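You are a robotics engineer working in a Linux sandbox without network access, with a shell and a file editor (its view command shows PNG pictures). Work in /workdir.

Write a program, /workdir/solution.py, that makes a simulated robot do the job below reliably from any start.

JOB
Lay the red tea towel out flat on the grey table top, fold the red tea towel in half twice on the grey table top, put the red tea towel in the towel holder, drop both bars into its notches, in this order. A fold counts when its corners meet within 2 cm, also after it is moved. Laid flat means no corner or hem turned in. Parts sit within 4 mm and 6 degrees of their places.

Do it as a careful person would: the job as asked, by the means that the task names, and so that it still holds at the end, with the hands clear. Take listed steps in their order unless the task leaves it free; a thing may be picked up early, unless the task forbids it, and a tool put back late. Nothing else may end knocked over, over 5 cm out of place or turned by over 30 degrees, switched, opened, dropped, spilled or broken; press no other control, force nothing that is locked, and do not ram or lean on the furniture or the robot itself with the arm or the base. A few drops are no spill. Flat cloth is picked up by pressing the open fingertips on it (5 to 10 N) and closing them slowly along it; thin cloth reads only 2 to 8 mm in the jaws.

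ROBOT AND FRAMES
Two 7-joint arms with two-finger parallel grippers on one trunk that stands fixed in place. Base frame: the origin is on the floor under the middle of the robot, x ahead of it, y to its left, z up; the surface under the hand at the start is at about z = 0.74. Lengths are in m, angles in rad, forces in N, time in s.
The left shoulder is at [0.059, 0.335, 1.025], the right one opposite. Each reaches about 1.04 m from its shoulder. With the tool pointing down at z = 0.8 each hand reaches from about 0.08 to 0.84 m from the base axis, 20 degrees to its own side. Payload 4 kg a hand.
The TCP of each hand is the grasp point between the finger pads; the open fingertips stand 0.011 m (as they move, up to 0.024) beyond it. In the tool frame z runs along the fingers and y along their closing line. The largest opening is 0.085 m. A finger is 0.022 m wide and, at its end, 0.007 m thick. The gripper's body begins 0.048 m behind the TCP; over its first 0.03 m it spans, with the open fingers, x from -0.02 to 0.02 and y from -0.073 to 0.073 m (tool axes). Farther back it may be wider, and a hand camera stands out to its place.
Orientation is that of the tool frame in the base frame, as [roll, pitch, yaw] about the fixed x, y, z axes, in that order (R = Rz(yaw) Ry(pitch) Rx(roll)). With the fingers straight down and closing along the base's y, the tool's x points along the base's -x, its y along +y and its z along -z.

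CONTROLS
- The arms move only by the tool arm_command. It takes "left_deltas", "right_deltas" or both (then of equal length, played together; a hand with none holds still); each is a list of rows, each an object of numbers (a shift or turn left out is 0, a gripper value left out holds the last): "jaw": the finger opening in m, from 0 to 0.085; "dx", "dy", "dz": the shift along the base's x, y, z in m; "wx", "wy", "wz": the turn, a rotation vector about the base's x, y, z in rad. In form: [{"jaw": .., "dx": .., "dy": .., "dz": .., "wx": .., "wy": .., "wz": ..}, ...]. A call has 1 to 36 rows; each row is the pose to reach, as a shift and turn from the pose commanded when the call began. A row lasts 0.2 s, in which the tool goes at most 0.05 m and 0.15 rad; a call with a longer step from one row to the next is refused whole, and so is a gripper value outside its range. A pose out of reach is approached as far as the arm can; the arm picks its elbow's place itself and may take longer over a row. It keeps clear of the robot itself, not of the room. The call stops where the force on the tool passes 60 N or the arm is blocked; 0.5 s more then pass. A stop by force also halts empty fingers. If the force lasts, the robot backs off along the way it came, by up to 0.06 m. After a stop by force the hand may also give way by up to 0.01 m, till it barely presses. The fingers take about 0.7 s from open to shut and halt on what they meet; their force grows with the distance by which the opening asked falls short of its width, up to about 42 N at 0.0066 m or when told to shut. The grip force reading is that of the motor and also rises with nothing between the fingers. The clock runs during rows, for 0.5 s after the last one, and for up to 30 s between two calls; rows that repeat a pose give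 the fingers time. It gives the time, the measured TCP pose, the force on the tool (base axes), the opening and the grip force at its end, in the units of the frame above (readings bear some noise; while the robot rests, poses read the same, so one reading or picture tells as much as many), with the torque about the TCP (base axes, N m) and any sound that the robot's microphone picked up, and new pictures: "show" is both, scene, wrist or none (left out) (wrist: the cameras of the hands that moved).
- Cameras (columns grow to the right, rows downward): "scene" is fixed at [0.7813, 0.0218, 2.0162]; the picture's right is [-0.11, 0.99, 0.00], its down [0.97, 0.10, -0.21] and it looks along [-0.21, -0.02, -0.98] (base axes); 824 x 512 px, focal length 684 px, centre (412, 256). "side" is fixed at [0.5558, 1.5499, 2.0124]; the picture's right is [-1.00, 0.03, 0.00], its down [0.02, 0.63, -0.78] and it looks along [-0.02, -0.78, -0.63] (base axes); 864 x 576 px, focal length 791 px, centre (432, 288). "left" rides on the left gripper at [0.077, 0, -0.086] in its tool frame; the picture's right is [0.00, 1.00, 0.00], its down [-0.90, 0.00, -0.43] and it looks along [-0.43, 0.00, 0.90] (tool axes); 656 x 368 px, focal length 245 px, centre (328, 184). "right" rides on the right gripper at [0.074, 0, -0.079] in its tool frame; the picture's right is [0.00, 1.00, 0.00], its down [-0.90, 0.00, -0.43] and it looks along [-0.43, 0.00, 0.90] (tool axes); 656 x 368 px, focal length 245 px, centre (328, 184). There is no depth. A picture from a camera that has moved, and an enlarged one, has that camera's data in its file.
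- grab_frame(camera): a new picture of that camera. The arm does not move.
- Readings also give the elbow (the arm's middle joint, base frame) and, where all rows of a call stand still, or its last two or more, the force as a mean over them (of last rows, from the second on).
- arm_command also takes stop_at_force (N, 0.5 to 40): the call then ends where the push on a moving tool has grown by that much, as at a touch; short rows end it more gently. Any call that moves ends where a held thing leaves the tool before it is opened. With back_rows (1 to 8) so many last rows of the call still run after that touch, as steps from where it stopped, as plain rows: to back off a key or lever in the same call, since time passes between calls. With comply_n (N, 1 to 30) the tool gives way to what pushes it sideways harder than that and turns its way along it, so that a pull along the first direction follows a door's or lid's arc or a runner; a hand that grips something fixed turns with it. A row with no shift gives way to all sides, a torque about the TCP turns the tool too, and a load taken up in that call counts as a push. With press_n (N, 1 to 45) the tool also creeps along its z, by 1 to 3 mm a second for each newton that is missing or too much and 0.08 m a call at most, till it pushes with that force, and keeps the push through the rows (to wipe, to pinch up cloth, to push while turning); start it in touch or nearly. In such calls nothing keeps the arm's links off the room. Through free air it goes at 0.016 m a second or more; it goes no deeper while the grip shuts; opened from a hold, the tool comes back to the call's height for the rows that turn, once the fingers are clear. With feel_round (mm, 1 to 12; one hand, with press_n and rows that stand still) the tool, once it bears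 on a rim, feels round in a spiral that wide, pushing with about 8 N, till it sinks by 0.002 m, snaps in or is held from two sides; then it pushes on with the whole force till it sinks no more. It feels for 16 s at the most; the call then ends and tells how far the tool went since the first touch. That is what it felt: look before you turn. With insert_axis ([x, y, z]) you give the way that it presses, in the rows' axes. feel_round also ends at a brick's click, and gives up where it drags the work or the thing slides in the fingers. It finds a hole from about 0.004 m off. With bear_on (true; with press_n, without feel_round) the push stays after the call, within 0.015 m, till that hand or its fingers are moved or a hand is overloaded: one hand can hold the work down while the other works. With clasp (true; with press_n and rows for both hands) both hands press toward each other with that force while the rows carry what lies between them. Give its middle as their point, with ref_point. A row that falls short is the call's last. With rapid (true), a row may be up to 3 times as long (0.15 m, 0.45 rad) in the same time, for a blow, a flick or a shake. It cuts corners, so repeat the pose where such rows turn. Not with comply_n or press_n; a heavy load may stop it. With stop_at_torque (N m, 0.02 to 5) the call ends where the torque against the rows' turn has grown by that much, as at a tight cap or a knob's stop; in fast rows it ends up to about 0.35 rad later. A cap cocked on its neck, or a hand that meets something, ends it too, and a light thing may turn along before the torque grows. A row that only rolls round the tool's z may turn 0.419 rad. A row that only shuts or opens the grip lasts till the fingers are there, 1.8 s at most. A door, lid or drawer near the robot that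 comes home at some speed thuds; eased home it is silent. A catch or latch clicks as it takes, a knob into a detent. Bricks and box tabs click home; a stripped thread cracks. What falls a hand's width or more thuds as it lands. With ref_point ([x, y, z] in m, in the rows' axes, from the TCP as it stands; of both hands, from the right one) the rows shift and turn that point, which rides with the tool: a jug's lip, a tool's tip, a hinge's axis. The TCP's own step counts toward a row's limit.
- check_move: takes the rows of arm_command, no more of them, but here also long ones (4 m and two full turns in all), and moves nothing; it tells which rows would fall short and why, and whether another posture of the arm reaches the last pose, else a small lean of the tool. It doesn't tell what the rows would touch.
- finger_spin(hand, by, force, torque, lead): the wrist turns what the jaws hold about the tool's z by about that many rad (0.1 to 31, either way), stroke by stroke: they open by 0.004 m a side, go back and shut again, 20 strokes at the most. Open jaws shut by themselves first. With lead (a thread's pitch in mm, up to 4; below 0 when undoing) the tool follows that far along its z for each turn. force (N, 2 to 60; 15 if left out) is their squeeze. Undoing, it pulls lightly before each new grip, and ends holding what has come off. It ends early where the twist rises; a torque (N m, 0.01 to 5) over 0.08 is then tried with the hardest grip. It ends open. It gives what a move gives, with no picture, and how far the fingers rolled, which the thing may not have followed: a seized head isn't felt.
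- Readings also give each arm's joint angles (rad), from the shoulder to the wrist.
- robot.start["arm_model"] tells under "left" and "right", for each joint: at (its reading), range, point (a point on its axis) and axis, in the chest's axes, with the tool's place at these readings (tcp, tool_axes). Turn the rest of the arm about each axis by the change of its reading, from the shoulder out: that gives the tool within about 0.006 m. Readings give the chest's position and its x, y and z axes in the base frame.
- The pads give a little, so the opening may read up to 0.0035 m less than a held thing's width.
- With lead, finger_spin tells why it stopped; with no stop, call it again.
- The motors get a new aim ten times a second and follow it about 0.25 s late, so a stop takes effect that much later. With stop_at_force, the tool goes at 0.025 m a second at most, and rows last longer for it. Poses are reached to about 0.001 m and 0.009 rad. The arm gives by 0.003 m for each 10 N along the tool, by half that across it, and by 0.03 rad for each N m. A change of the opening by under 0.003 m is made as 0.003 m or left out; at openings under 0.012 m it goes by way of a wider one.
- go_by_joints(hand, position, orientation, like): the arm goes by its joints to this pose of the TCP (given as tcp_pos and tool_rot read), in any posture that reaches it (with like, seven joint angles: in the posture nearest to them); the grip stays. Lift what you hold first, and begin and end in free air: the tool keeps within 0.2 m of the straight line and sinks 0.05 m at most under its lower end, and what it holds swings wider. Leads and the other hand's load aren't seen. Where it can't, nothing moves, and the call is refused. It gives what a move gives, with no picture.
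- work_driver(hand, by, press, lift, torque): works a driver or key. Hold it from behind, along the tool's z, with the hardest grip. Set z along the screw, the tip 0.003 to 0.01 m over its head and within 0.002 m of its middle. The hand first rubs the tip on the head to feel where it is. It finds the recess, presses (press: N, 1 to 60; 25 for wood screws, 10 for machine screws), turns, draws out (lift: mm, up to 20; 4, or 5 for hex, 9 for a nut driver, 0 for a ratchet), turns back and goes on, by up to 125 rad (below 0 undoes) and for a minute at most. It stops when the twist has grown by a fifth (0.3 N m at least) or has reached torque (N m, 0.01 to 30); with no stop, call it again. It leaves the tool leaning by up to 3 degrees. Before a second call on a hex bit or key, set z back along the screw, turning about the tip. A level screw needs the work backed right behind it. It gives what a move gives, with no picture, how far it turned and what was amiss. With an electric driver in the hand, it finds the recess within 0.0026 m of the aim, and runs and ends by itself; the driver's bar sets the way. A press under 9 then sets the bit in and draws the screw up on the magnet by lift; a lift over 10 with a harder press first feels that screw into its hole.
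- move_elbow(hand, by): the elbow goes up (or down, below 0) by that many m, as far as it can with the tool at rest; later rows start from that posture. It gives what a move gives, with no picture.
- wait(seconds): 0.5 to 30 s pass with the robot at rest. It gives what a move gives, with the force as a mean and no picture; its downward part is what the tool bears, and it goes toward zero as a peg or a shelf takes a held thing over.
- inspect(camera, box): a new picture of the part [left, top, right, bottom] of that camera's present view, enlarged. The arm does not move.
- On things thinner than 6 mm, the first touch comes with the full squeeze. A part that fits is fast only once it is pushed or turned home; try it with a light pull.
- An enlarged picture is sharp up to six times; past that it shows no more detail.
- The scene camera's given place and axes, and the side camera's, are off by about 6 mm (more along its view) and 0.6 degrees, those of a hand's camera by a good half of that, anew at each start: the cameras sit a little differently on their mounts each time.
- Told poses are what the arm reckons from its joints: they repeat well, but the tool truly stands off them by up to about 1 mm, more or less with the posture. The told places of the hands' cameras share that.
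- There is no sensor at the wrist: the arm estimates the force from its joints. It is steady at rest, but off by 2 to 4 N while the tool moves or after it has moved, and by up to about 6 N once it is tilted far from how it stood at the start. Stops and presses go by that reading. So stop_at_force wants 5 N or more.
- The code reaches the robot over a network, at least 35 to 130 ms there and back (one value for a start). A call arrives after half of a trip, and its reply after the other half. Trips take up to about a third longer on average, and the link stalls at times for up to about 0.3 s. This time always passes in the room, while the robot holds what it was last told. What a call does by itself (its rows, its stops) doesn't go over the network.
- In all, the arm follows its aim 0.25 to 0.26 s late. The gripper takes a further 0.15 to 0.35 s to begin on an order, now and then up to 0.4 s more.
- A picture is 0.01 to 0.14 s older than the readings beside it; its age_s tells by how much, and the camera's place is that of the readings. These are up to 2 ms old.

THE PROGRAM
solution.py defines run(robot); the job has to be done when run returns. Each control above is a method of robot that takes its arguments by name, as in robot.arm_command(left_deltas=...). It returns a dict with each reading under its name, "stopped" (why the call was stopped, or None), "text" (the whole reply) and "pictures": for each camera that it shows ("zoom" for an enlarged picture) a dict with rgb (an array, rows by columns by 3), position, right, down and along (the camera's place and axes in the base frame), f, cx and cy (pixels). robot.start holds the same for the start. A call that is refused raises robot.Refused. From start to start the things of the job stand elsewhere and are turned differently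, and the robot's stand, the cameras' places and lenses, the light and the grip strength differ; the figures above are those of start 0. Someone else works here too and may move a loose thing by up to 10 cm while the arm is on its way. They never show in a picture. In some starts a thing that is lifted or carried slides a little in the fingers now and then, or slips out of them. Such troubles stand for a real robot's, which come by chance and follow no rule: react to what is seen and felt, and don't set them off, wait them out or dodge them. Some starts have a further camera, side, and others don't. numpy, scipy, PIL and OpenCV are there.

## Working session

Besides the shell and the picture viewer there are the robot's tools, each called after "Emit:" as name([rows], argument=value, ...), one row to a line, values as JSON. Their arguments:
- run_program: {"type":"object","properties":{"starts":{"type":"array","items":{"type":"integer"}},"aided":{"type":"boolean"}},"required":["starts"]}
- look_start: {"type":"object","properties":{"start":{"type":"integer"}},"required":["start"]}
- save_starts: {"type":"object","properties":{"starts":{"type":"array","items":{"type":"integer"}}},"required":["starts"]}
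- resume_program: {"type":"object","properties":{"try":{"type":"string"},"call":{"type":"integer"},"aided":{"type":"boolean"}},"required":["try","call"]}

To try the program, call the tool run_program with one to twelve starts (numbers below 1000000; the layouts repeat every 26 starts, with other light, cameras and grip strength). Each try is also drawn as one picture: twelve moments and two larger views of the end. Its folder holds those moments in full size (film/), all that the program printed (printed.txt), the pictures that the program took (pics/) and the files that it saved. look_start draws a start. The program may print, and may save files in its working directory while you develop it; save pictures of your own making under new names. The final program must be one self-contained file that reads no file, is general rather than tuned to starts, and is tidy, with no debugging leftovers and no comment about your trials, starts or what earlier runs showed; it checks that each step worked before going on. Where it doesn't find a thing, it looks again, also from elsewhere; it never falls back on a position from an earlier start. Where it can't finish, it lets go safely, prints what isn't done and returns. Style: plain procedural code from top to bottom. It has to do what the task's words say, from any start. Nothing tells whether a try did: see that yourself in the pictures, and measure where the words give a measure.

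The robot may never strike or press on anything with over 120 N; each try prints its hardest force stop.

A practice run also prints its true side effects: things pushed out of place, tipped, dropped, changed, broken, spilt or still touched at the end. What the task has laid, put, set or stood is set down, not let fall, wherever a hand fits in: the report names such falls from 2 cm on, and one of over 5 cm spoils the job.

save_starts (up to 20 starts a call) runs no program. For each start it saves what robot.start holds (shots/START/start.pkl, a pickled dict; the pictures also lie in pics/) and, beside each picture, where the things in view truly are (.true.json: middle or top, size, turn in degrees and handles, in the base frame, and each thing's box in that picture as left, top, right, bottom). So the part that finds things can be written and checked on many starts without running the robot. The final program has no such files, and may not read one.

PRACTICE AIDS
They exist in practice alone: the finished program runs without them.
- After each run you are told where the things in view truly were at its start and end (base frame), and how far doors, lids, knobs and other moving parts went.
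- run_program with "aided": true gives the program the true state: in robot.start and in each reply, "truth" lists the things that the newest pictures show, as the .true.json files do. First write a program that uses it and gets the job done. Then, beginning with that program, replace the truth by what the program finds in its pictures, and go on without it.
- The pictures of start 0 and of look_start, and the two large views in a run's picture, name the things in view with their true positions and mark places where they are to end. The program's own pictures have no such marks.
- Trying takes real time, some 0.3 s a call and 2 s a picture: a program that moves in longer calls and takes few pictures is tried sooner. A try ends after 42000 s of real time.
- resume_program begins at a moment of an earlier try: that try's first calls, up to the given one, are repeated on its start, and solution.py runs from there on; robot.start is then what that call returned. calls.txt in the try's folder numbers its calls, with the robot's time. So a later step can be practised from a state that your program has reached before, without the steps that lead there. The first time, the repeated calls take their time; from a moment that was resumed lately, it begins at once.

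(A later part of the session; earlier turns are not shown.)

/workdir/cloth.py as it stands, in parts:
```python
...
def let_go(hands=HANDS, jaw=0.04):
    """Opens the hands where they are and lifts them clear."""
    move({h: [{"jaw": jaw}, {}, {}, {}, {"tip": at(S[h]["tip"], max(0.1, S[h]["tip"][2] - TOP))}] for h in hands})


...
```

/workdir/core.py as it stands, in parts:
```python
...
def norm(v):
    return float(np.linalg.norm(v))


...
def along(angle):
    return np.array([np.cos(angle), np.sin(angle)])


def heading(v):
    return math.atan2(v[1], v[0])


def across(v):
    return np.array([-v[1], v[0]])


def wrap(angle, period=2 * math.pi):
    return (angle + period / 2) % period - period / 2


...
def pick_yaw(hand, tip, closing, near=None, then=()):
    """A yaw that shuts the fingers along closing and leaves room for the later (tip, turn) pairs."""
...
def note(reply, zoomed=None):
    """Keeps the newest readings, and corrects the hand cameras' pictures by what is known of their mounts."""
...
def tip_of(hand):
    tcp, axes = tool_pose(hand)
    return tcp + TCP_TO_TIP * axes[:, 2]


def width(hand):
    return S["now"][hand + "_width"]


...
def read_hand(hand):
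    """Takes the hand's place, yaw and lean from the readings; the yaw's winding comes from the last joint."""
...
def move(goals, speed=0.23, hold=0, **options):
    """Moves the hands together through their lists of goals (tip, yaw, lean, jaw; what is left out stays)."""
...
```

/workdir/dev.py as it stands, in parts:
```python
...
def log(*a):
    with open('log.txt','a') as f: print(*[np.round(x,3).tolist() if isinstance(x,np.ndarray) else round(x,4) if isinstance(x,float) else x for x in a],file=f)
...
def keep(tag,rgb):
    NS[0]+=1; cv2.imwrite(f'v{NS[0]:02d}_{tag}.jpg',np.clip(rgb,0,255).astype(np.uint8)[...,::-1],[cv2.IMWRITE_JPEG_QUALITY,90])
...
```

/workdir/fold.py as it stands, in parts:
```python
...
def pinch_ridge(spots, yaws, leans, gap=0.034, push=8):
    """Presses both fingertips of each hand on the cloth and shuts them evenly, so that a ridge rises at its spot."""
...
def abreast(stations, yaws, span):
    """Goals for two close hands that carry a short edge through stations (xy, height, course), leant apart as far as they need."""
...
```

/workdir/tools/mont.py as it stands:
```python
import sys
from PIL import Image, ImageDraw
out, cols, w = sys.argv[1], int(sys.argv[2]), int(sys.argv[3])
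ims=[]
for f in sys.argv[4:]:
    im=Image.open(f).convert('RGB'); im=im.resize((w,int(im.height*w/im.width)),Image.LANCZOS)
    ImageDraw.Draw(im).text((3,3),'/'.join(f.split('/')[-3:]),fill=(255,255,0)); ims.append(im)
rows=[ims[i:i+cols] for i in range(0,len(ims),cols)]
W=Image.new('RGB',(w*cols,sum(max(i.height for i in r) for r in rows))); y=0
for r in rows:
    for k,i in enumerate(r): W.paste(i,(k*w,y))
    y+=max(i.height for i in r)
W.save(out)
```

```bash
cd /workdir/runs; for s in 4 13 9 18 3; do echo == $s; grep -A14 '^FOLD1' 024_start$s/log.txt | grep -E '^ +\[\[' | head -2 | cut -c1-150; grep -E '^(zone|mount)' 024_start$s/log.txt | cut -c1-200; done; grep -n . 024_start13/calls.txt | sed -n '1,3p;84,112p' | cut -c1-170
```

```text
== 4
       [[0.377, 0.067, 0.741], [0.387, 0.066, 0.741], [0.371, -0.429, 0.741], [0.373, -0.425, 0.743]] 0.5 0.76 
       [[0.37, 0.047, 0.741], [0.379, 0.047, 0.741], [0.379, -0.419, 0.741], [0.375, -0.409, 0.743]] 0.47 0.763 
zone {'near': 0.231, 'front': 0.37, 'far': 0.921, 'left': 0.127, 'right': -0.493, 'middle': -0.183} [0.51, -0.676, 0.0, 0.0] [-0.5, -0.493]
mount [0.0012, -0.001, 0.0061, 0.0033, 0.0005, -0.0005] 0.0197
mount [-0.001, -0.0046, -0.0056, -0.0055, -0.0033, 0.0066] 0.0207
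== 13
       [[0.374, 0.434, 0.746], [0.371, 0.426, 0.749], [0.37, -0.063, 0.742], [0.373, -0.061, 0.741]] 0.5 0.752 
       [[0.378, 0.419, 0.746], [0.374, 0.411, 0.749], [0.372, -0.047, 0.742], [0.377, -0.049, 0.741]] 0.47 0.76 
zone {'near': 0.28, 'front': 0.37, 'far': 0.97, 'left': 0.474, 'right': -0.101, 'middle': 0.187} [0.566, -0.324, 0.0, 0.0] [-0.18, -0.101]
mount [0.0004, 0.001, 0.0001, 0.0021, 0.0027, 0.0016] 0.0243
mount [-0.0003, -0.0011, -0.0003, -0.0063, -0.0004, -0.0004] 0.0323
== 9
       [[0.43, 0.112, 0.753], [0.423, 0.105, 0.741], [0.418, -0.39, 0.745], [0.417, -0.374, 0.743]] 0.5 0.757 
       [[0.427, 0.092, 0.753], [0.42, 0.085, 0.741], [0.422, -0.374, 0.745], [0.422, -0.358, 0.743]] 0.47 0.764 
zone {'near': 0.378, 'front': 0.413, 'far': 1.068, 'left': 0.178, 'right': -0.462, 'middle': -0.142} [0.67, -0.628, 0.0, 0.0] [-0.488, -0.484]
mount [-0.0027, 0.0013, -0.0012, -0.001, 0.0, 0.0043] 0.0312
mount [-0.0008, -0.0003, 0.0066, -0.0037, 0.0043, -0.0042] 0.0276
== 18
       [[0.469, -0.038, 0.744], [0.469, -0.026, 0.743], [0.466, 0.459, 0.748], [0.463, 0.459, 0.741]] 0.51 0.753 
       [[0.468, -0.02, 0.745], [0.469, -0.007, 0.743], [0.467, 0.444, 0.748], [0.465, 0.444, 0.741]] 0.48 0.76 
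zone {'near': 0.428, 'front': 0.463, 'far': 1.118, 'left': 0.53, 'right': -0.106, 'middle': 0.212} [0.718, -0.272, 0.0, 0.0] [-0.164, -0.141]
mount [0.0015, -0.0026, 0.0034, -0.0015, 0.0027, -0.0037] 0.0195
mount [0.0002, -0.0003, -0.004, -0.0027, -0.0033, -0.0029] 0.0285
== 3
       [[0.372, -0.487, 0.741], [0.378, -0.476, 0.751], [0.375, 0.006, 0.753], [0.382, 0.003, 0.751]] 0.5 0.755 
       [[0.372, -0.471, 0.741], [0.379, -0.459, 0.752], [0.374, -0.011, 0.753], [0.381, -0.014, 0.751]] 0.47 0.761 
zone {'near': 0.33, 'front': 0.37, 'far': 1.02, 'left': 0.078, 'right': -0.556, 'middle': -0.239} [0.622, -0.724, 0.0, 0.0] [-0.556, -0.608]
mount [0.0016, 0.0008, 0.0066, -0.0026, -0.0026, 0.002] 0.0276
mount [0.0005, -0.001, 0.0011, 0.0032, 0.0014, -0.0034] 0.0252
1:1 3.5 s arm_command
2:2 6.7 s arm_command
3:3 11.0 s arm_command
```

```bash
cd /workdir/runs; ls 024_start0 | tr '\n' ' '; grep -E '^(spread|hems|again|hem span|diagonal|\[survey|TROUBLE|box)' 024_start0/log.txt | cut -c1-150; python3 -c "import mujoco" 2>&1 | tail -1
```

```text
calib.pkl calls.txt film film.png log.txt pics printed.txt solution.py v01_survey.jpg v01_survey.pkl v02_closel.jpg v02_closel.pkl v03_strip.jpg v03_strip.pkl v04_closer.jpg v04_closer.pkl v05_twist.jpg v05_twist.pkl v06_peak.jpg v06_peak.pkl v07_closer.jpg v07_closer.pkl v08_survey.jpg v08_survey.pkl v09_survey.jpg v09_survey.pkl v10_measure.jpg v10_measure.pkl v11_closel.jpg v11_closel.pkl v12_strip.jpg v12_strip.pkl v13_closer.jpg v13_closer.pkl v14_twist.jpg v14_twist.pkl v15_peak.jpg v15_peak.pkl v16_closel.jpg v16_closel.pkl v17_survey.jpg v17_survey.pkl v18_closel.jpg v18_closel.pkl v19_strip.jpg v19_strip.pkl v20_closer.jpg v20_closer.pkl v21_twist.jpg v21_twist.pkl v22_peak.jpg v22_peak.pkl v23_closer.jpg v23_closer.pkl v24_survey.jpg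 v24_survey.pkl v25_measure.jpg v25_measure.pkl v26_closel.jpg v26_closel.pkl v27_closer.jpg v27_closer.pkl v28_survey.jpg v28_survey.pkl v29_closer.jpg v29_closer.pkl v30_strip.jpg v30_strip.pkl v31_closel.jpg v31_closel.pkl v32_twist.jpg v32_twist.pkl v33_peak.jpg v33_peak.pkl v34_closel.jpg v34_closel.pkl v35_survey.jpg v35_survey.pkl v36_closel.jpg v36_closel.pkl v37_closer.jpg v37_closer.pkl [survey] t=11.4 real=17 l:[0.5, 0.371, 1.103] y90 w=0.0851 F=[0.4, -0.9, 0.3] r:[0.495, 0.055, 1.103] y270 w=0.0851 F=[-0.1, 0.8, 0.1]
spread 0.2039
hems []
diagonal span 0.5906
hem span 0.4352
[survey] t=88.6 real=529 l:[0.5, 0.371, 1.104] y90 w=0.0851 F=[0.1, -0.6, 0.5] r:[0.494, 0.054, 1.102] y270 w=0.0851 F=[-0.2, 0.0, -0.7]
spread 0.9562
[survey] t=106.4 real=559 l:[0.5, 0.371, 1.103] y90 w=0.0851 F=[0.4, -0.4, 1.3] r:[0.494, 0.054, 1.102] y270 w=0.0851 F=[-0.3, -0.5, -0.6]
spread 0.9608
box [0.562, 0.231] 85.6 0.4788 0.339 0.0256 0.0155 [0.001, 0.008, 0.025, 0.017] [0.497, 0.364] free 1.0
box [0.562, 0.23] 85.6 0.4771 0.3378 0.0258 0.0161 [0.0, 0.005, 0.025, 0.018] [0.496, 0.364] free 1.0
hems []
diagonal span 0.5919
hem span 0.4341
[survey] t=201.5 real=1131 l:[0.5, 0.372, 1.103] y90 w=0.0851 F=[0.8, -0.4, 0.4] r:[0.495, 0.053, 1.102] y270 w=0.0851 F=[-1.5, 0.6, -0.8]
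spread 0.9098
hems []
diagonal span 0.5917
hem span 0.4246
[survey] t=282.4 real=1714 l:[0.5, 0.372, 1.103] y90 w=0.0848 F=[0.8, -0.1, 0.0] r:[0.494, 0.055, 1.102] y270 w=0.0848 F=[0.2, -0.2, -0.6]
spread 0.9744
box [0.56, 0.194] 96.2 0.4786 0.3518 0.0182 0.0127 [0.02, 0.014, 0.002, 0.009] [0.498, 0.365] free 1.0
box [0.56, 0.194] 96.1 0.4772 0.3517 0.0183 0.0134 [0.02, 0.015, 0.002, 0.009] [0.497, 0.367] free 1.0
hems [([0.717, 0.453], [0.754, -0.007])]
[survey] t=311.6 real=1877 l:[0.5, 0.372, 1.103] y90 w=0.0851 F=[1.0, -1.1, 0.3] r:[0.494, 0.054, 1.102] y270 w=0.0848 F=[-0.8, -0.1, -1.1]
spread 0.9056
hems []
diagonal span 0.5841
hem span 0.439
[survey] t=394.7 real=2491 l:[0.5, 0.373, 1.103] y90 w=0.0851 F=[1.8, -0.9, -0.2] r:[0.496, 0.054, 1.102] y270 w=0.0851 F=[-1.5, -0.2, -2.5]
spread 0.8813
hems [([0.402, 0.473], [0.415, -0.018])]
TROUBLE the towel does not lie flat
```

```bash
cd /workdir/runs/024_start0; python3 ../../tools/mont.py /tmp/m.jpg 3 600 v09_survey.jpg v17_survey.jpg v24_survey.jpg v28_survey.jpg v35_survey.jpg v25_measure.jpg; grep -A1 '^\[survey' log.txt | grep -E '^ +\[\[' | cut -c1-140; sed -n '60,80p' ../024_start13/calls.txt | tr '\n' ';'
```

```text
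       [[0.403, 0.217, 0.745], [0.323, 0.13, 0.741], [0.355, 0.019, 0.758], [0.584, 0.217, 0.746]] 0.2 0.814 
       [[0.721, -0.019, 0.749], [0.384, 0.011, 0.751], [0.433, 0.495, 0.741], [0.689, 0.439, 0.743]] 0.92 0.766 
       [[0.721, -0.019, 0.749], [0.384, 0.011, 0.751], [0.433, 0.495, 0.741], [0.689, 0.439, 0.743]] 0.92 0.766 
       [[0.722, -0.013, 0.764], [0.407, 0.0, 0.749], [0.41, 0.483, 0.741], [0.672, 0.427, 0.743]] 0.88 0.765 
       [[0.426, -0.073, 0.744], [0.749, -0.007, 0.746], [0.714, 0.446, 0.741], [0.368, 0.417, 0.741]] 0.95 0.757 
       [[0.389, -0.047, 0.744], [0.702, -0.011, 0.773], [0.716, 0.449, 0.757], [0.384, 0.446, 0.741]] 0.88 0.776 
       [[0.734, 0.032, 0.746], [0.416, -0.013, 0.742], [0.406, 0.471, 0.749], [0.697, 0.449, 0.744]] 0.85 0.768 
60 190.4 s arm_command;61 194.7 s arm_command;62 196.9 s arm_command;63 200.1 s arm_command;64 202.9 s arm_command;65 203.1 s inspect;66 206.5 s arm_command;67 209.0 s arm_command;68 212.2 s arm_command;69 213.5 s arm_command;
```

View /tmp/m.jpg

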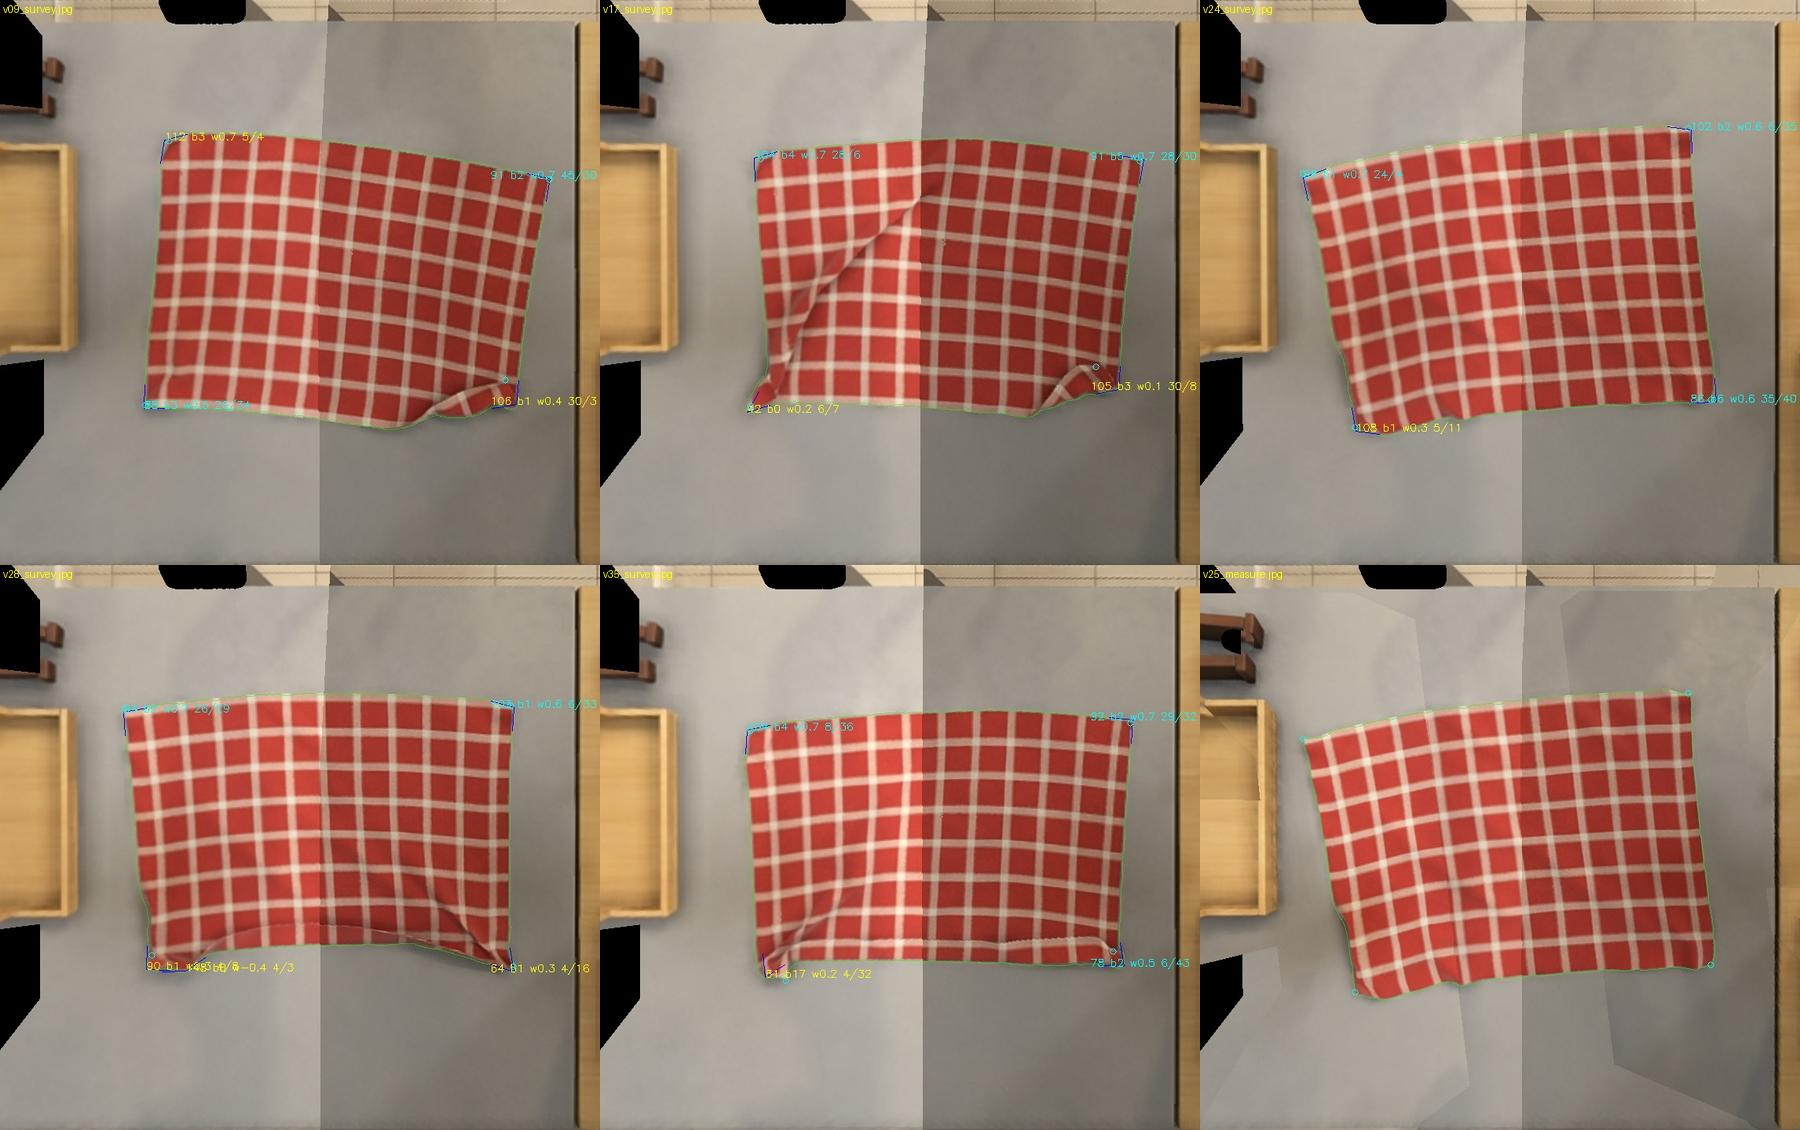

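```bash
cd /workdir/runs; for s in 4 13 9 18 3; do t=$(grep -A1 '^FOLD1' 024_start$s/log.txt | grep -o 't=[0-9.]*' | head -1 | cut -c3-); echo $s $t $(grep -B1 -A2 " $t s" 024_start$s/calls.txt | tr '\n' ';'); done
cd /workdir; cat >> dev.py <<'EOF'
def restore(robot,folder,jaws=None):
    import ast
    S['robot']=robot; note(robot.start); S['cams']={}
    for h in HANDS:
        read_hand(h); S[h]['jaw']=0.0 if width(h)<0.012 else None
    lines=open(f'/workdir/runs/{folder}/log.txt').read().split('\n')
    z=[l for l in lines if l.startswith('zone')][0]
    S['table']=ast.literal_eval(z[5:z.index('}')+1]); S['holder']=np.array(ast.literal_eval(z[z.index('}')+2:z.index(']')+1]))
    m=[np.array(ast.literal_eval(l[6:l.index(']')+1])) for l in lines if l.startswith('mount')]
    if m: S['mount']=dict(zip(HANDS,m)); S['calibrated']=True
    with open('log.txt','a') as f:
        print(z,file=f)
        for l in lines:
            if l.startswith('mount'): print(l,file=f)
EOF
```

```text
4 173.5 54 170.7 s arm_command;55 173.5 s arm_command;56 175.7 s arm_command;57 179.2 s arm_command;
13 165.3 53 163.2 s arm_command;54 165.3 s arm_command;55 167.6 s arm_command;56 171.1 s arm_command;
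9 237.9 81 235.2 s arm_command;82 237.9 s arm_command;83 240.1 s arm_command;84 243.4 s arm_command;
18 170.2 54 168.0 s arm_command;55 170.2 s arm_command;56 173.0 s arm_command;57 176.3 s arm_command;
3 209.6 65 207.6 s arm_command;66 209.6 s arm_command;67 212.5 s arm_command;68 215.8 s arm_command;
```

```bash
cd /workdir; cat > solution.py <<'EOF'
for f in ('core','find','cloth','fold','bars','main','dev'): exec(open(f'/workdir/{f}.py').read())
def run(robot):
    restore(robot,'024_start13')
    h='right'
    def pic(tag):
        keep(tag,note(robot.inspect(camera=h,box=[228,140,428,252]))['pictures']['zoom']['rgb'])
    move({'left':{'tip':at([0.4,0.6],0.3)}})
    for y,depth,gap,lean in ((0.184,0.024,0.04,0.3),(0.06,0.024,0.06,0.3),(0.31,0.035,0.04,0.0)):
        try:
            xy=np.array([0.3655+depth,y])
            move({h:{'tip':at(xy,0.1),'yaw':2*math.pi,'lean':(lean,0),'jaw':gap}})
            pinch_ridge({h:xy},{h:2*math.pi},{h:np.array([lean,0])},gap=gap); pic('shut')
            move({h:{'tip':at(xy,0.04)}},speed=0.15); st('up'); pic('up')
            move({h:{'tip':at(xy,0.10)}},speed=0.15); st('up'); pic('up2')
            move({h:{'tip':at(xy,0.012)}},speed=0.15)
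        except Retry as why: log('again',why)
        let_go([h])
EOF
```

```text
(no output)
```

Emit:
resume_program(try="024_start13", call=55, aided=true)

```text
start 13: the program ran to its end; ended at 225 s after 31 calls; force stops 0; side effects: none; picture: runs/025_start13/film.png
truly, at the start (base frame, m): red tea towel middle [0.476, 0.128, 0.765], its own corners [[0.43, 0.209, 0.746], [0.386, 0.098, 0.741], [0.46, 0.003, 0.782], [0.596, 0.232, 0.741]], 19% lying open; grey table top top [0.628, -0.024, 0.74], turned -90.0 degrees; towel holder top [0.568, -0.324, 0.748], turned -90.0 degrees; dark wooden bar middle [0.334, -0.237, 0.751], turned 6.0 degrees; dark wooden bar middle [0.403, -0.319, 0.751], turned -180.0 degrees; towel holder middle [0.568, -0.324, 0.77], turned -90.0 degrees
truly, at the end (base frame, m): red tea towel middle [0.415, 0.19, 0.748], its own corners [[0.332, 0.313, 0.741], [0.345, 0.331, 0.742], [0.334, 0.005, 0.741], [0.342, 0.031, 0.741]], 36% lying open; grey table top top [0.628, -0.024, 0.74], turned -90.0 degrees; towel holder top [0.568, -0.324, 0.748], turned -90.0 degrees; dark wooden bar middle [0.334, -0.237, 0.751], turned 6.0 degrees; dark wooden bar middle [0.403, -0.319, 0.751], turned -180.0 degrees; tap handle middle [0.478, 0.724, 0.892], turned -90.0 degrees; ribbed cover nut middle [0.518, 0.724, 0.852], turned -90.0 degrees; scrap dish middle [0.393, 0.584, 0.751], turned -90.0 degrees; scaled cartridge middle [0.466, 0.869, 0.774], turned -90.0 degrees
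```

```bash
cd /workdir/runs/025_start13; cut -c1-170 log.txt | tail -n +4 | sed 's/l:\[.*r:/r:/'; python3 ../../tools/mont.py /tmp/m.jpg 3 600 v0*.jpg
```

```text
[shut] t=183.9 real=1029 r:[0.393, 0.186, 0.745] y360 w=0.0045 F=[-3.1, 0.5, 7.6]
       [[0.353, 0.414, 0.746], [0.351, 0.406, 0.749], [0.355, -0.045, 0.742], [0.358, -0.044, 0.741]] 0.48 0.758 
[up] t=185.1 real=1039 r:[0.388, 0.181, 0.774] y360 w=0.0039 F=[-1.2, -0.5, -1.4]
       [[0.35, 0.409, 0.746], [0.348, 0.401, 0.75], [0.355, -0.046, 0.742], [0.358, -0.045, 0.741]] 0.47 0.787 
[up] t=186.4 real=1049 r:[0.39, 0.184, 0.84] y360 w=0.0039 F=[-1.8, 0.8, -0.8]
       [[0.334, 0.38, 0.747], [0.331, 0.371, 0.75], [0.33, -0.007, 0.742], [0.333, -0.006, 0.741]] 0.39 0.852 
[shut] t=202.4 real=1153 r:[0.392, 0.061, 0.745] y360 w=0.0033 F=[-1.2, -0.9, 7.8]
       [[0.334, 0.38, 0.747], [0.331, 0.371, 0.75], [0.333, 0.015, 0.742], [0.335, 0.017, 0.741]] 0.38 0.776 
[up] t=203.6 real=1165 r:[0.389, 0.058, 0.774] y360 w=0.0033 F=[-1.9, 1.3, -1.3]
       [[0.334, 0.38, 0.747], [0.331, 0.371, 0.75], [0.326, 0.035, 0.742], [0.329, 0.037, 0.741]] 0.38 0.793 
[up] t=205.0 real=1176 r:[0.389, 0.06, 0.84] y360 w=0.0033 F=[-1.7, 0.6, -0.2]
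       [[0.334, 0.38, 0.747], [0.331, 0.371, 0.75], [0.332, 0.056, 0.793], [0.337, 0.066, 0.792]] 0.37 0.857 
[shut] t=217.6 real=1244 r:[0.404, 0.312, 0.744] y360 w=0.0045 F=[-2.0, 1.2, 6.8]
       [[0.334, 0.369, 0.745], [0.334, 0.36, 0.751], [0.335, 0.004, 0.741], [0.342, 0.031, 0.741]] 0.4 0.789 
[up] t=219.5 real=1259 r:[0.399, 0.309, 0.773] y360 w=0.0045 F=[-0.6, -0.2, -1.7]
       [[0.329, 0.353, 0.745], [0.328, 0.346, 0.745], [0.335, 0.004, 0.741], [0.342, 0.031, 0.741]] 0.38 0.789 
[up] t=220.8 real=1271 r:[0.4, 0.31, 0.839] y360 w=0.0045 F=[-0.8, 0.5, -0.9]
       [[0.34, 0.311, 0.769], [0.34, 0.324, 0.779], [0.334, 0.005, 0.741], [0.342, 0.031, 0.741]] 0.33 0.853 
```

View /tmp/m.jpg

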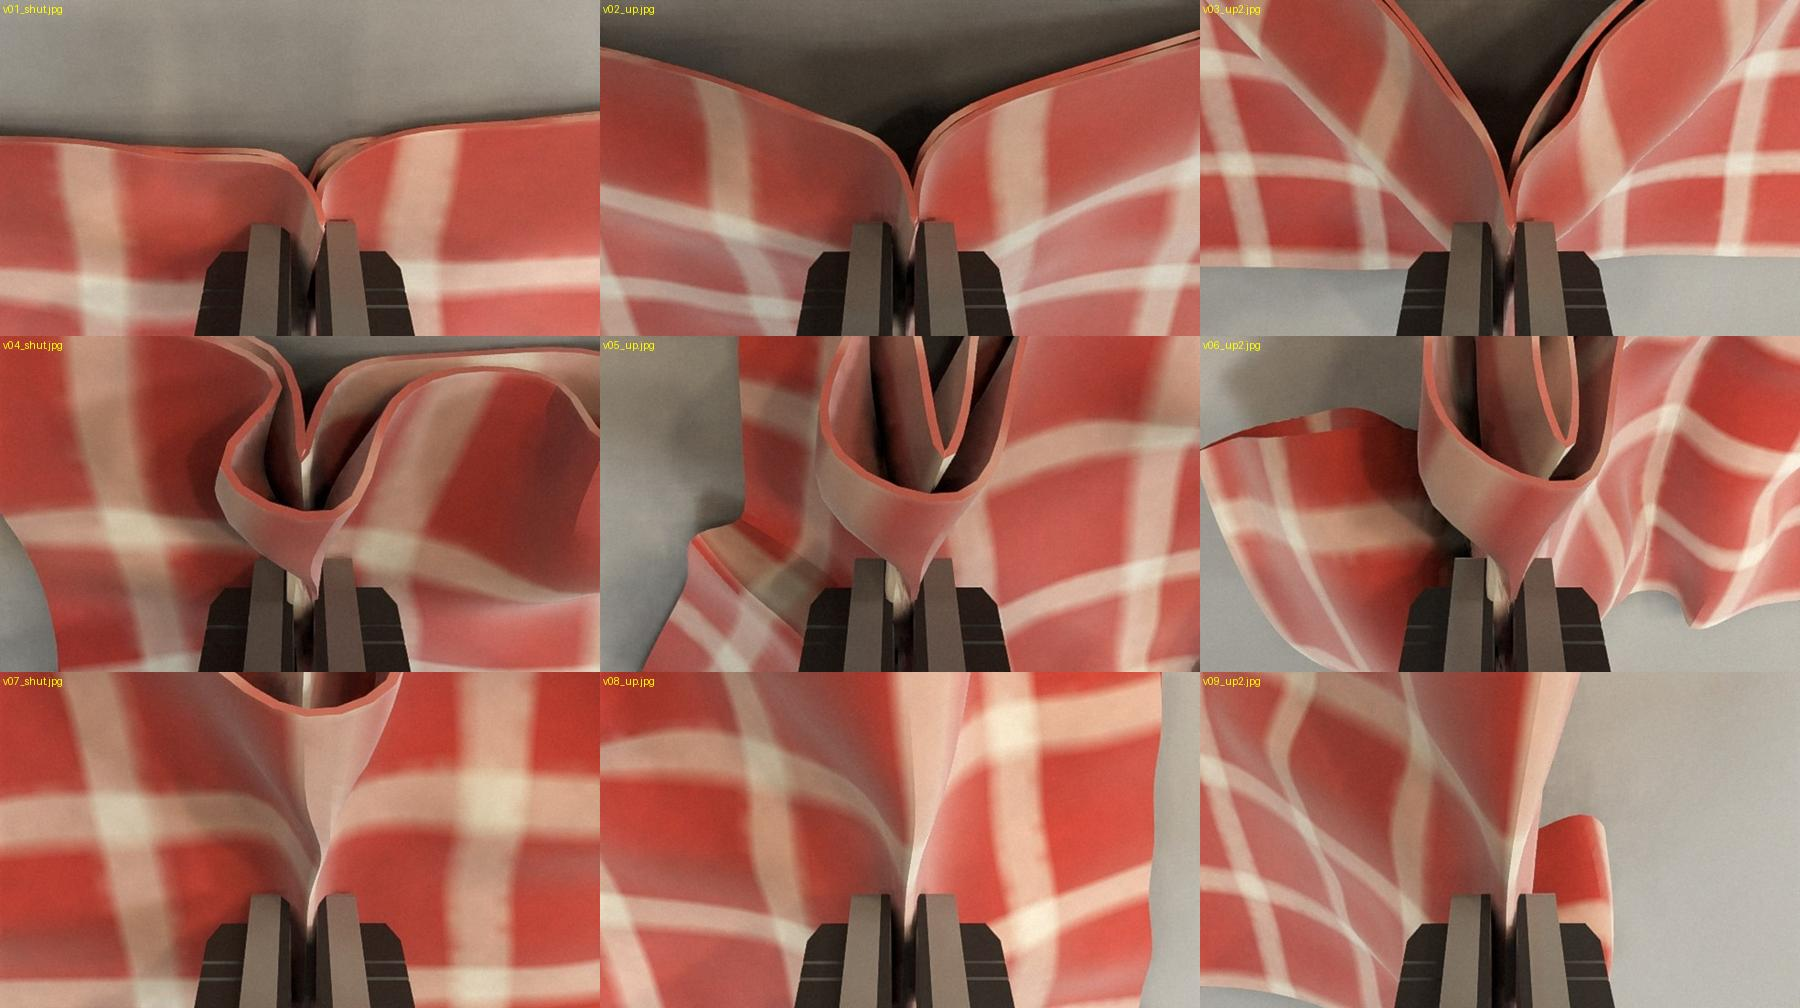

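```bash
cd /workdir; cat > /tmp/exp.py <<'EOF'
for f in ('core','find','cloth','fold','bars','main','dev'): exec(open(f'/workdir/{f}.py').read())
def run(robot):
    restore(robot,'024_start13')
    box=dict(middle=np.array([0.455,0.184]),way=along(math.radians(90.2)),length=0.4938,breadth=0.179)
    def pic(tag):
        for h in HANDS: keep(tag+h[0],note(robot.inspect(camera=h,box=[178,100,478,268]))['pictures']['zoom']['rgb'])
    middle, way, near = box["middle"], box["way"], S["table"]["near"]
    outer = "left" if middle[1] > -0.04 else "right"
    inner, out = OTHER[outer], -across(way)
    spots = {outer: middle + out * (box["breadth"] / 2 - 0.018), inner: middle - out * (box["breadth"] / 2 - 0.024)}
    yaws = {h: pick_yaw(h, at(spots[h], 0.0), way, near=math.pi) for h in HANDS}
    leans = {outer: -out * 0.15, inner: out * 0.3}
    move({outer: {"tip": at(spots[outer], 0.12), "yaw": yaws[outer], "lean": leans[outer], "jaw": 0.04},
          inner: {"tip": at(spots[inner] - SIDE[outer] * way * 0.12, 0.12), "yaw": yaws[inner], "lean": leans[inner], "jaw": 0.04}})
    pinch_ridge(spots, yaws, leans, gap=0.04); pic('shut')
    span = norm(S["left"]["tip"] - S["right"]["tip"]) - 0.003
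    course = wrap(heading(spots["left"] - spots["right"]) - math.pi / 2)
    entry = np.array([near, max(S["table"]["right"] + 0.33, -0.05)])
    start = (spots["left"] + spots["right"]) / 2
    stations = [(start,0.03,course),(start,0.07,course)]+[(start + part * (entry + [0.08, 0.0] - start), min(0.3, 0.12 + 0.6 * part), course * (1 - part)) for part in np.linspace(0.0, 1.0, 5)]
    legs = abreast(stations, {h: yaws[h] - course for h in HANDS}, span)
    for i,leg in enumerate(legs):
        move(leg,speed=0.15); st('leg'); log('span',norm(tip_of('left')-tip_of('right')))
        if i in (1,3,6): pic('leg')
EOF
cp /tmp/exp.py solution.py
```

```text
(no output)
```

Emit:
resume_program(try="024_start13", call=55, aided=true)

```text
start 13: the program ran to its end; ended at 194 s after 18 calls; force stops 0; side effects: red towel is still touched; picture: runs/026_start13/film.png
truly, at the start (base frame, m): red tea towel middle [0.476, 0.128, 0.765], its own corners [[0.43, 0.209, 0.746], [0.386, 0.098, 0.741], [0.46, 0.003, 0.782], [0.596, 0.232, 0.741]], 19% lying open; grey table top top [0.628, -0.024, 0.74], turned -90.0 degrees; towel holder top [0.568, -0.324, 0.748], turned -90.0 degrees; dark wooden bar middle [0.334, -0.237, 0.751], turned 6.0 degrees; dark wooden bar middle [0.403, -0.319, 0.751], turned -180.0 degrees; towel holder middle [0.568, -0.324, 0.77], turned -90.0 degrees
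truly, at the end (base frame, m): red tea towel middle [0.359, 0.216, 0.925], its own corners [[0.34, 0.138, 0.803], [0.334, 0.133, 0.815], [0.378, 0.124, 0.816], [0.344, 0.146, 0.804]], 6% lying open; grey table top top [0.628, -0.024, 0.74], turned -90.0 degrees; towel holder top [0.568, -0.324, 0.748], turned -90.0 degrees; dark wooden bar middle [0.334, -0.237, 0.751], turned 6.0 degrees; dark wooden bar middle [0.403, -0.319, 0.751], turned -180.0 degrees; scrap dish middle [0.393, 0.584, 0.751], turned -90.0 degrees
```

```bash
cd /workdir/runs/026_start13; cut -c1-190 log.txt | tail -n +4 | grep -v tight; python3 ../../tools/mont.py /tmp/m.jpg 4 450 v0*.jpg
```

```text
[shut] t=182.4 real=93 l:[0.527, 0.185, 0.743] y180 w=0.0048 F=[-1.3, 1.0, 7.9] r:[0.395, 0.187, 0.745] y180 w=0.0057 F=[-2.2, 1.0, 7.5]
       [[0.374, 0.415, 0.747], [0.371, 0.406, 0.75], [0.369, -0.047, 0.742], [0.372, -0.045, 0.741]] 0.46 0.76 
leans [[0.2, 0.2, 0.2, 0.2, 0.2, 0.2, 0.2], [0.3, 0.3, 0.3, 0.3, 0.3, 0.3, 0.3]]
[leg] t=184.1 real=112 l:[0.52, 0.184, 0.765] y180 w=0.0048 F=[-1.3, 0.3, -0.4] r:[0.392, 0.181, 0.764] y180 w=0.0027 F=[-2.1, 0.0, 0.0]
       [[0.371, 0.41, 0.747], [0.367, 0.4, 0.75], [0.37, -0.047, 0.742], [0.372, -0.046, 0.741]] 0.46 0.78 
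span 0.1289
[leg] t=185.2 real=123 l:[0.523, 0.185, 0.81] y180 w=0.0048 F=[-0.4, -0.7, -2.1] r:[0.393, 0.184, 0.81] y180 w=0.0027 F=[-0.9, -0.3, -1.2]
       [[0.367, 0.391, 0.747], [0.363, 0.381, 0.75], [0.368, -0.024, 0.742], [0.37, -0.023, 0.741]] 0.42 0.824 
span 0.1297
[leg] t=186.8 real=139 l:[0.523, 0.185, 0.86] y180 w=0.0048 F=[-0.5, -0.7, -1.0] r:[0.394, 0.184, 0.861] y180 w=0.0027 F=[-1.9, 0.8, -0.7]
       [[0.367, 0.351, 0.747], [0.363, 0.341, 0.749], [0.364, 0.017, 0.742], [0.367, 0.018, 0.741]] 0.34 0.875 
span 0.1289
[leg] t=188.6 real=158 l:[0.493, 0.22, 1.01] y203 w=0.0048 F=[-0.6, -1.7, -0.5] r:[0.374, 0.171, 1.01] y203 w=0.0027 F=[-1.2, 0.6, -1.6]
       [[0.345, 0.173, 0.774], [0.336, 0.18, 0.786], [0.341, 0.142, 0.788], [0.351, 0.171, 0.773]] 0.06 1.024 
span 0.1286
[leg] t=190.1 real=173 l:[0.456, 0.252, 1.039] y225 w=0.0048 F=[-0.1, -0.9, -0.7] r:[0.363, 0.161, 1.04] y225 w=0.0027 F=[-1.6, 1.8, -2.2]
       [[0.33, 0.154, 0.804], [0.322, 0.156, 0.816], [0.348, 0.117, 0.818], [0.337, 0.157, 0.804]] 0.06 1.054 
span 0.1305
[leg] t=191.7 real=192 l:[0.409, 0.278, 1.041] y248 w=0.0048 F=[-0.8, -0.1, -1.8] r:[0.361, 0.159, 1.04] y247 w=0.0027 F=[-1.4, 1.6, -0.9]
       [[0.335, 0.14, 0.804], [0.327, 0.138, 0.816], [0.362, 0.114, 0.817], [0.341, 0.145, 0.804]] 0.05 1.054 
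span 0.1282
[leg] t=193.5 real=209 l:[0.36, 0.293, 1.039] y270 w=0.0033 F=[0.4, -0.1, -0.8] r:[0.36, 0.164, 1.04] y270 w=0.0027 F=[-1.7, -0.5, -1.3]
       [[0.348, 0.138, 0.803], [0.342, 0.132, 0.815], [0.385, 0.124, 0.816], [0.351, 0.146, 0.803]] 0.06 1.053 
span 0.1292
```

View /tmp/m.jpg

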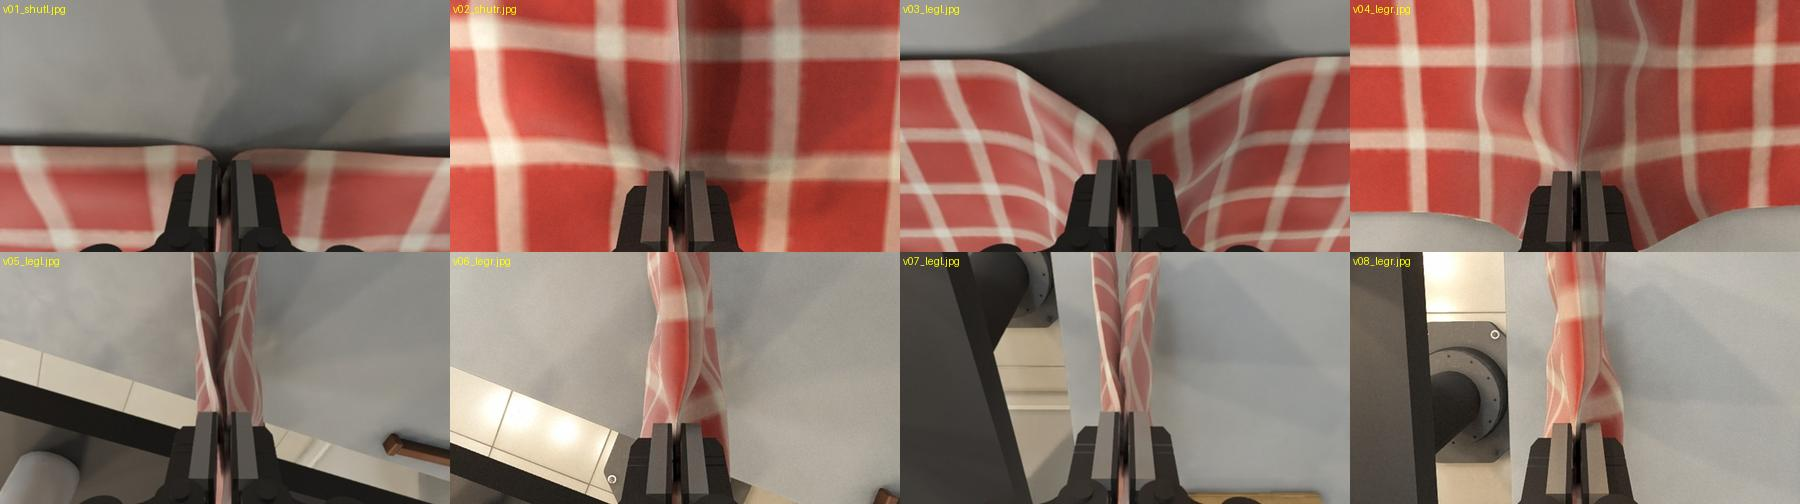

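```bash
cd /workdir/runs; for s in 3 18; do echo == $s; grep -A30 '^\[stack' 024_start$s/log.txt | grep -E '^( +\[\[|gaps|IN|\[carry|\[shut)' | sed 's/l:\[.*r:/r:/' | cut -c1-140 | head -16; done; for s in 3 4 9 13 18; do echo == $s; grep -B5 '^FLAT' 024_start$s/log.txt | grep -E '^ +\[\[' | cut -c1-140; done; ls 024_start3 | grep -E 'jpg' | tail -22 | tr '\n' ' '
```

```text
== 3
       [[0.528, 0.049, 0.744], [0.527, 0.037, 0.757], [0.539, 0.044, 0.746], [0.528, 0.045, 0.741]] 0.26 0.763 
[shut] t=257.8 real=1513 r:[0.616, -0.157, 0.746] y225 w=0.0065 F=[1.1, -2.5, 9.4]
       [[0.524, 0.052, 0.744], [0.523, 0.04, 0.757], [0.536, 0.047, 0.746], [0.524, 0.048, 0.741]] 0.25 0.766 
[carry] t=262.9 real=1567 r:[0.635, -0.454, 0.844] y185 w=0.0029 F=[0.5, 1.2, 0.2]
       [[0.704, -0.271, 0.746], [0.697, -0.293, 0.757], [0.71, -0.282, 0.746], [0.701, -0.274, 0.741]] 0.2 0.859 
gaps [0.026, 0.013, 0.007, 0.02, 0.013, 0.025]
[carry] t=265.6 real=1600 r:[0.619, -0.602, 0.849] y178 w=0.0029 F=[0.6, 1.7, 0.2]
       [[0.703, -0.418, 0.745], [0.694, -0.441, 0.757], [0.708, -0.431, 0.746], [0.699, -0.422, 0.741]] 0.21 0.865 
gaps [0.027, 0.014, 0.007, 0.02, 0.014, 0.025]
[carry] t=269.1 real=1640 r:[0.617, -0.813, 0.765] y179 w=0.0029 F=[0.3, 1.3, 0.5]
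       [[0.696, -0.58, 0.753], [0.691, -0.607, 0.763], [0.7, -0.582, 0.749], [0.695, -0.581, 0.75]] 0.25 0.781 
gaps [0.029, 0.005, 0.003, 0.03, 0.006, 0.029]
IN
gaps [0.029, 0.005, 0.003, 0.029, 0.006, 0.029]
       [[0.696, -0.58, 0.753], [0.691, -0.607, 0.763], [0.7, -0.583, 0.749], [0.695, -0.581, 0.75]] 0.25 0.774 
== 18
       [[0.486, 0.184, 0.744], [0.491, 0.175, 0.747], [0.491, 0.186, 0.754], [0.489, 0.191, 0.747]] 0.26 0.756 
[shut] t=220.3 real=1112 r:[0.701, 0.107, 0.745] y227 w=0.0068 F=[0.9, -2.1, 6.7]
       [[0.484, 0.185, 0.744], [0.489, 0.176, 0.746], [0.489, 0.186, 0.754], [0.487, 0.191, 0.746]] 0.25 0.762 
[carry] t=222.9 real=1143 r:[0.76, -0.012, 0.802] y215 w=0.0031 F=[-1.0, 0.9, -0.2]
       [[0.574, 0.095, 0.745], [0.577, 0.085, 0.746], [0.581, 0.091, 0.753], [0.579, 0.1, 0.747]] 0.22 0.822 
gaps [0.01, 0.011, 0.007, 0.01, 0.011, 0.015]
[carry] t=225.8 real=1181 r:[0.746, -0.16, 0.811] y190 w=0.0031 F=[-0.4, 1.4, -0.7]
       [[0.617, 0.021, 0.745], [0.616, 0.01, 0.747], [0.62, 0.009, 0.753], [0.622, 0.019, 0.749]] 0.22 0.834 
gaps [0.011, 0.011, 0.007, 0.007, 0.015, 0.011]
[carry] t=229.3 real=1235 r:[0.717, -0.368, 0.765] y179 w=0.0031 F=[0.6, 1.4, 0.5]
       [[0.627, -0.144, 0.754], [0.625, -0.148, 0.753], [0.625, -0.162, 0.759], [0.629, -0.153, 0.755]] 0.24 0.793 
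gaps [0.005, 0.011, 0.009, 0.015, 0.019, 0.007]
IN
gaps [0.005, 0.011, 0.009, 0.015, 0.019, 0.007]
       [[0.627, -0.144, 0.754], [0.625, -0.148, 0.753], [0.625, -0.162, 0.759], [0.629, -0.153, 0.755]] 0.25 0.771 
== 3
       [[0.716, -0.483, 0.757], [0.382, -0.48, 0.749], [0.373, 0.005, 0.741], [0.721, -0.01, 0.743]] 0.99 0.757 
== 4
       [[0.374, 0.069, 0.741], [0.717, 0.06, 0.757], [0.708, -0.423, 0.756], [0.374, -0.425, 0.741]] 0.99 0.757 
== 9
       [[0.418, 0.106, 0.746], [0.755, 0.096, 0.755], [0.769, -0.384, 0.748], [0.423, -0.382, 0.741]] 0.99 0.755 
== 13
       [[0.732, 0.43, 0.748], [0.381, 0.428, 0.748], [0.377, -0.059, 0.741], [0.727, -0.057, 0.754]] 0.98 0.754 
== 18
       [[0.848, -0.028, 0.748], [0.503, -0.046, 0.741], [0.466, 0.439, 0.747], [0.815, 0.459, 0.751]] 0.99 0.754 
v11_survey.jpg v12_closel.jpg v13_closer.jpg v14_survey.jpg v15_measure.jpg v16_survey.jpg v17_measure.jpg v18_holder.jpg v19_stack.jpg v20_carry.jpg v21_carry.jpg v22_carry.jpg v23_stack.jpg v24_holder.jpg v25_bar.jpg v26_bar.jpg v27_bar.jpg v28_holder.jpg v29_bar.jpg v30_bar.jpg v31_holder.jpg v32_holder.jpg 
```

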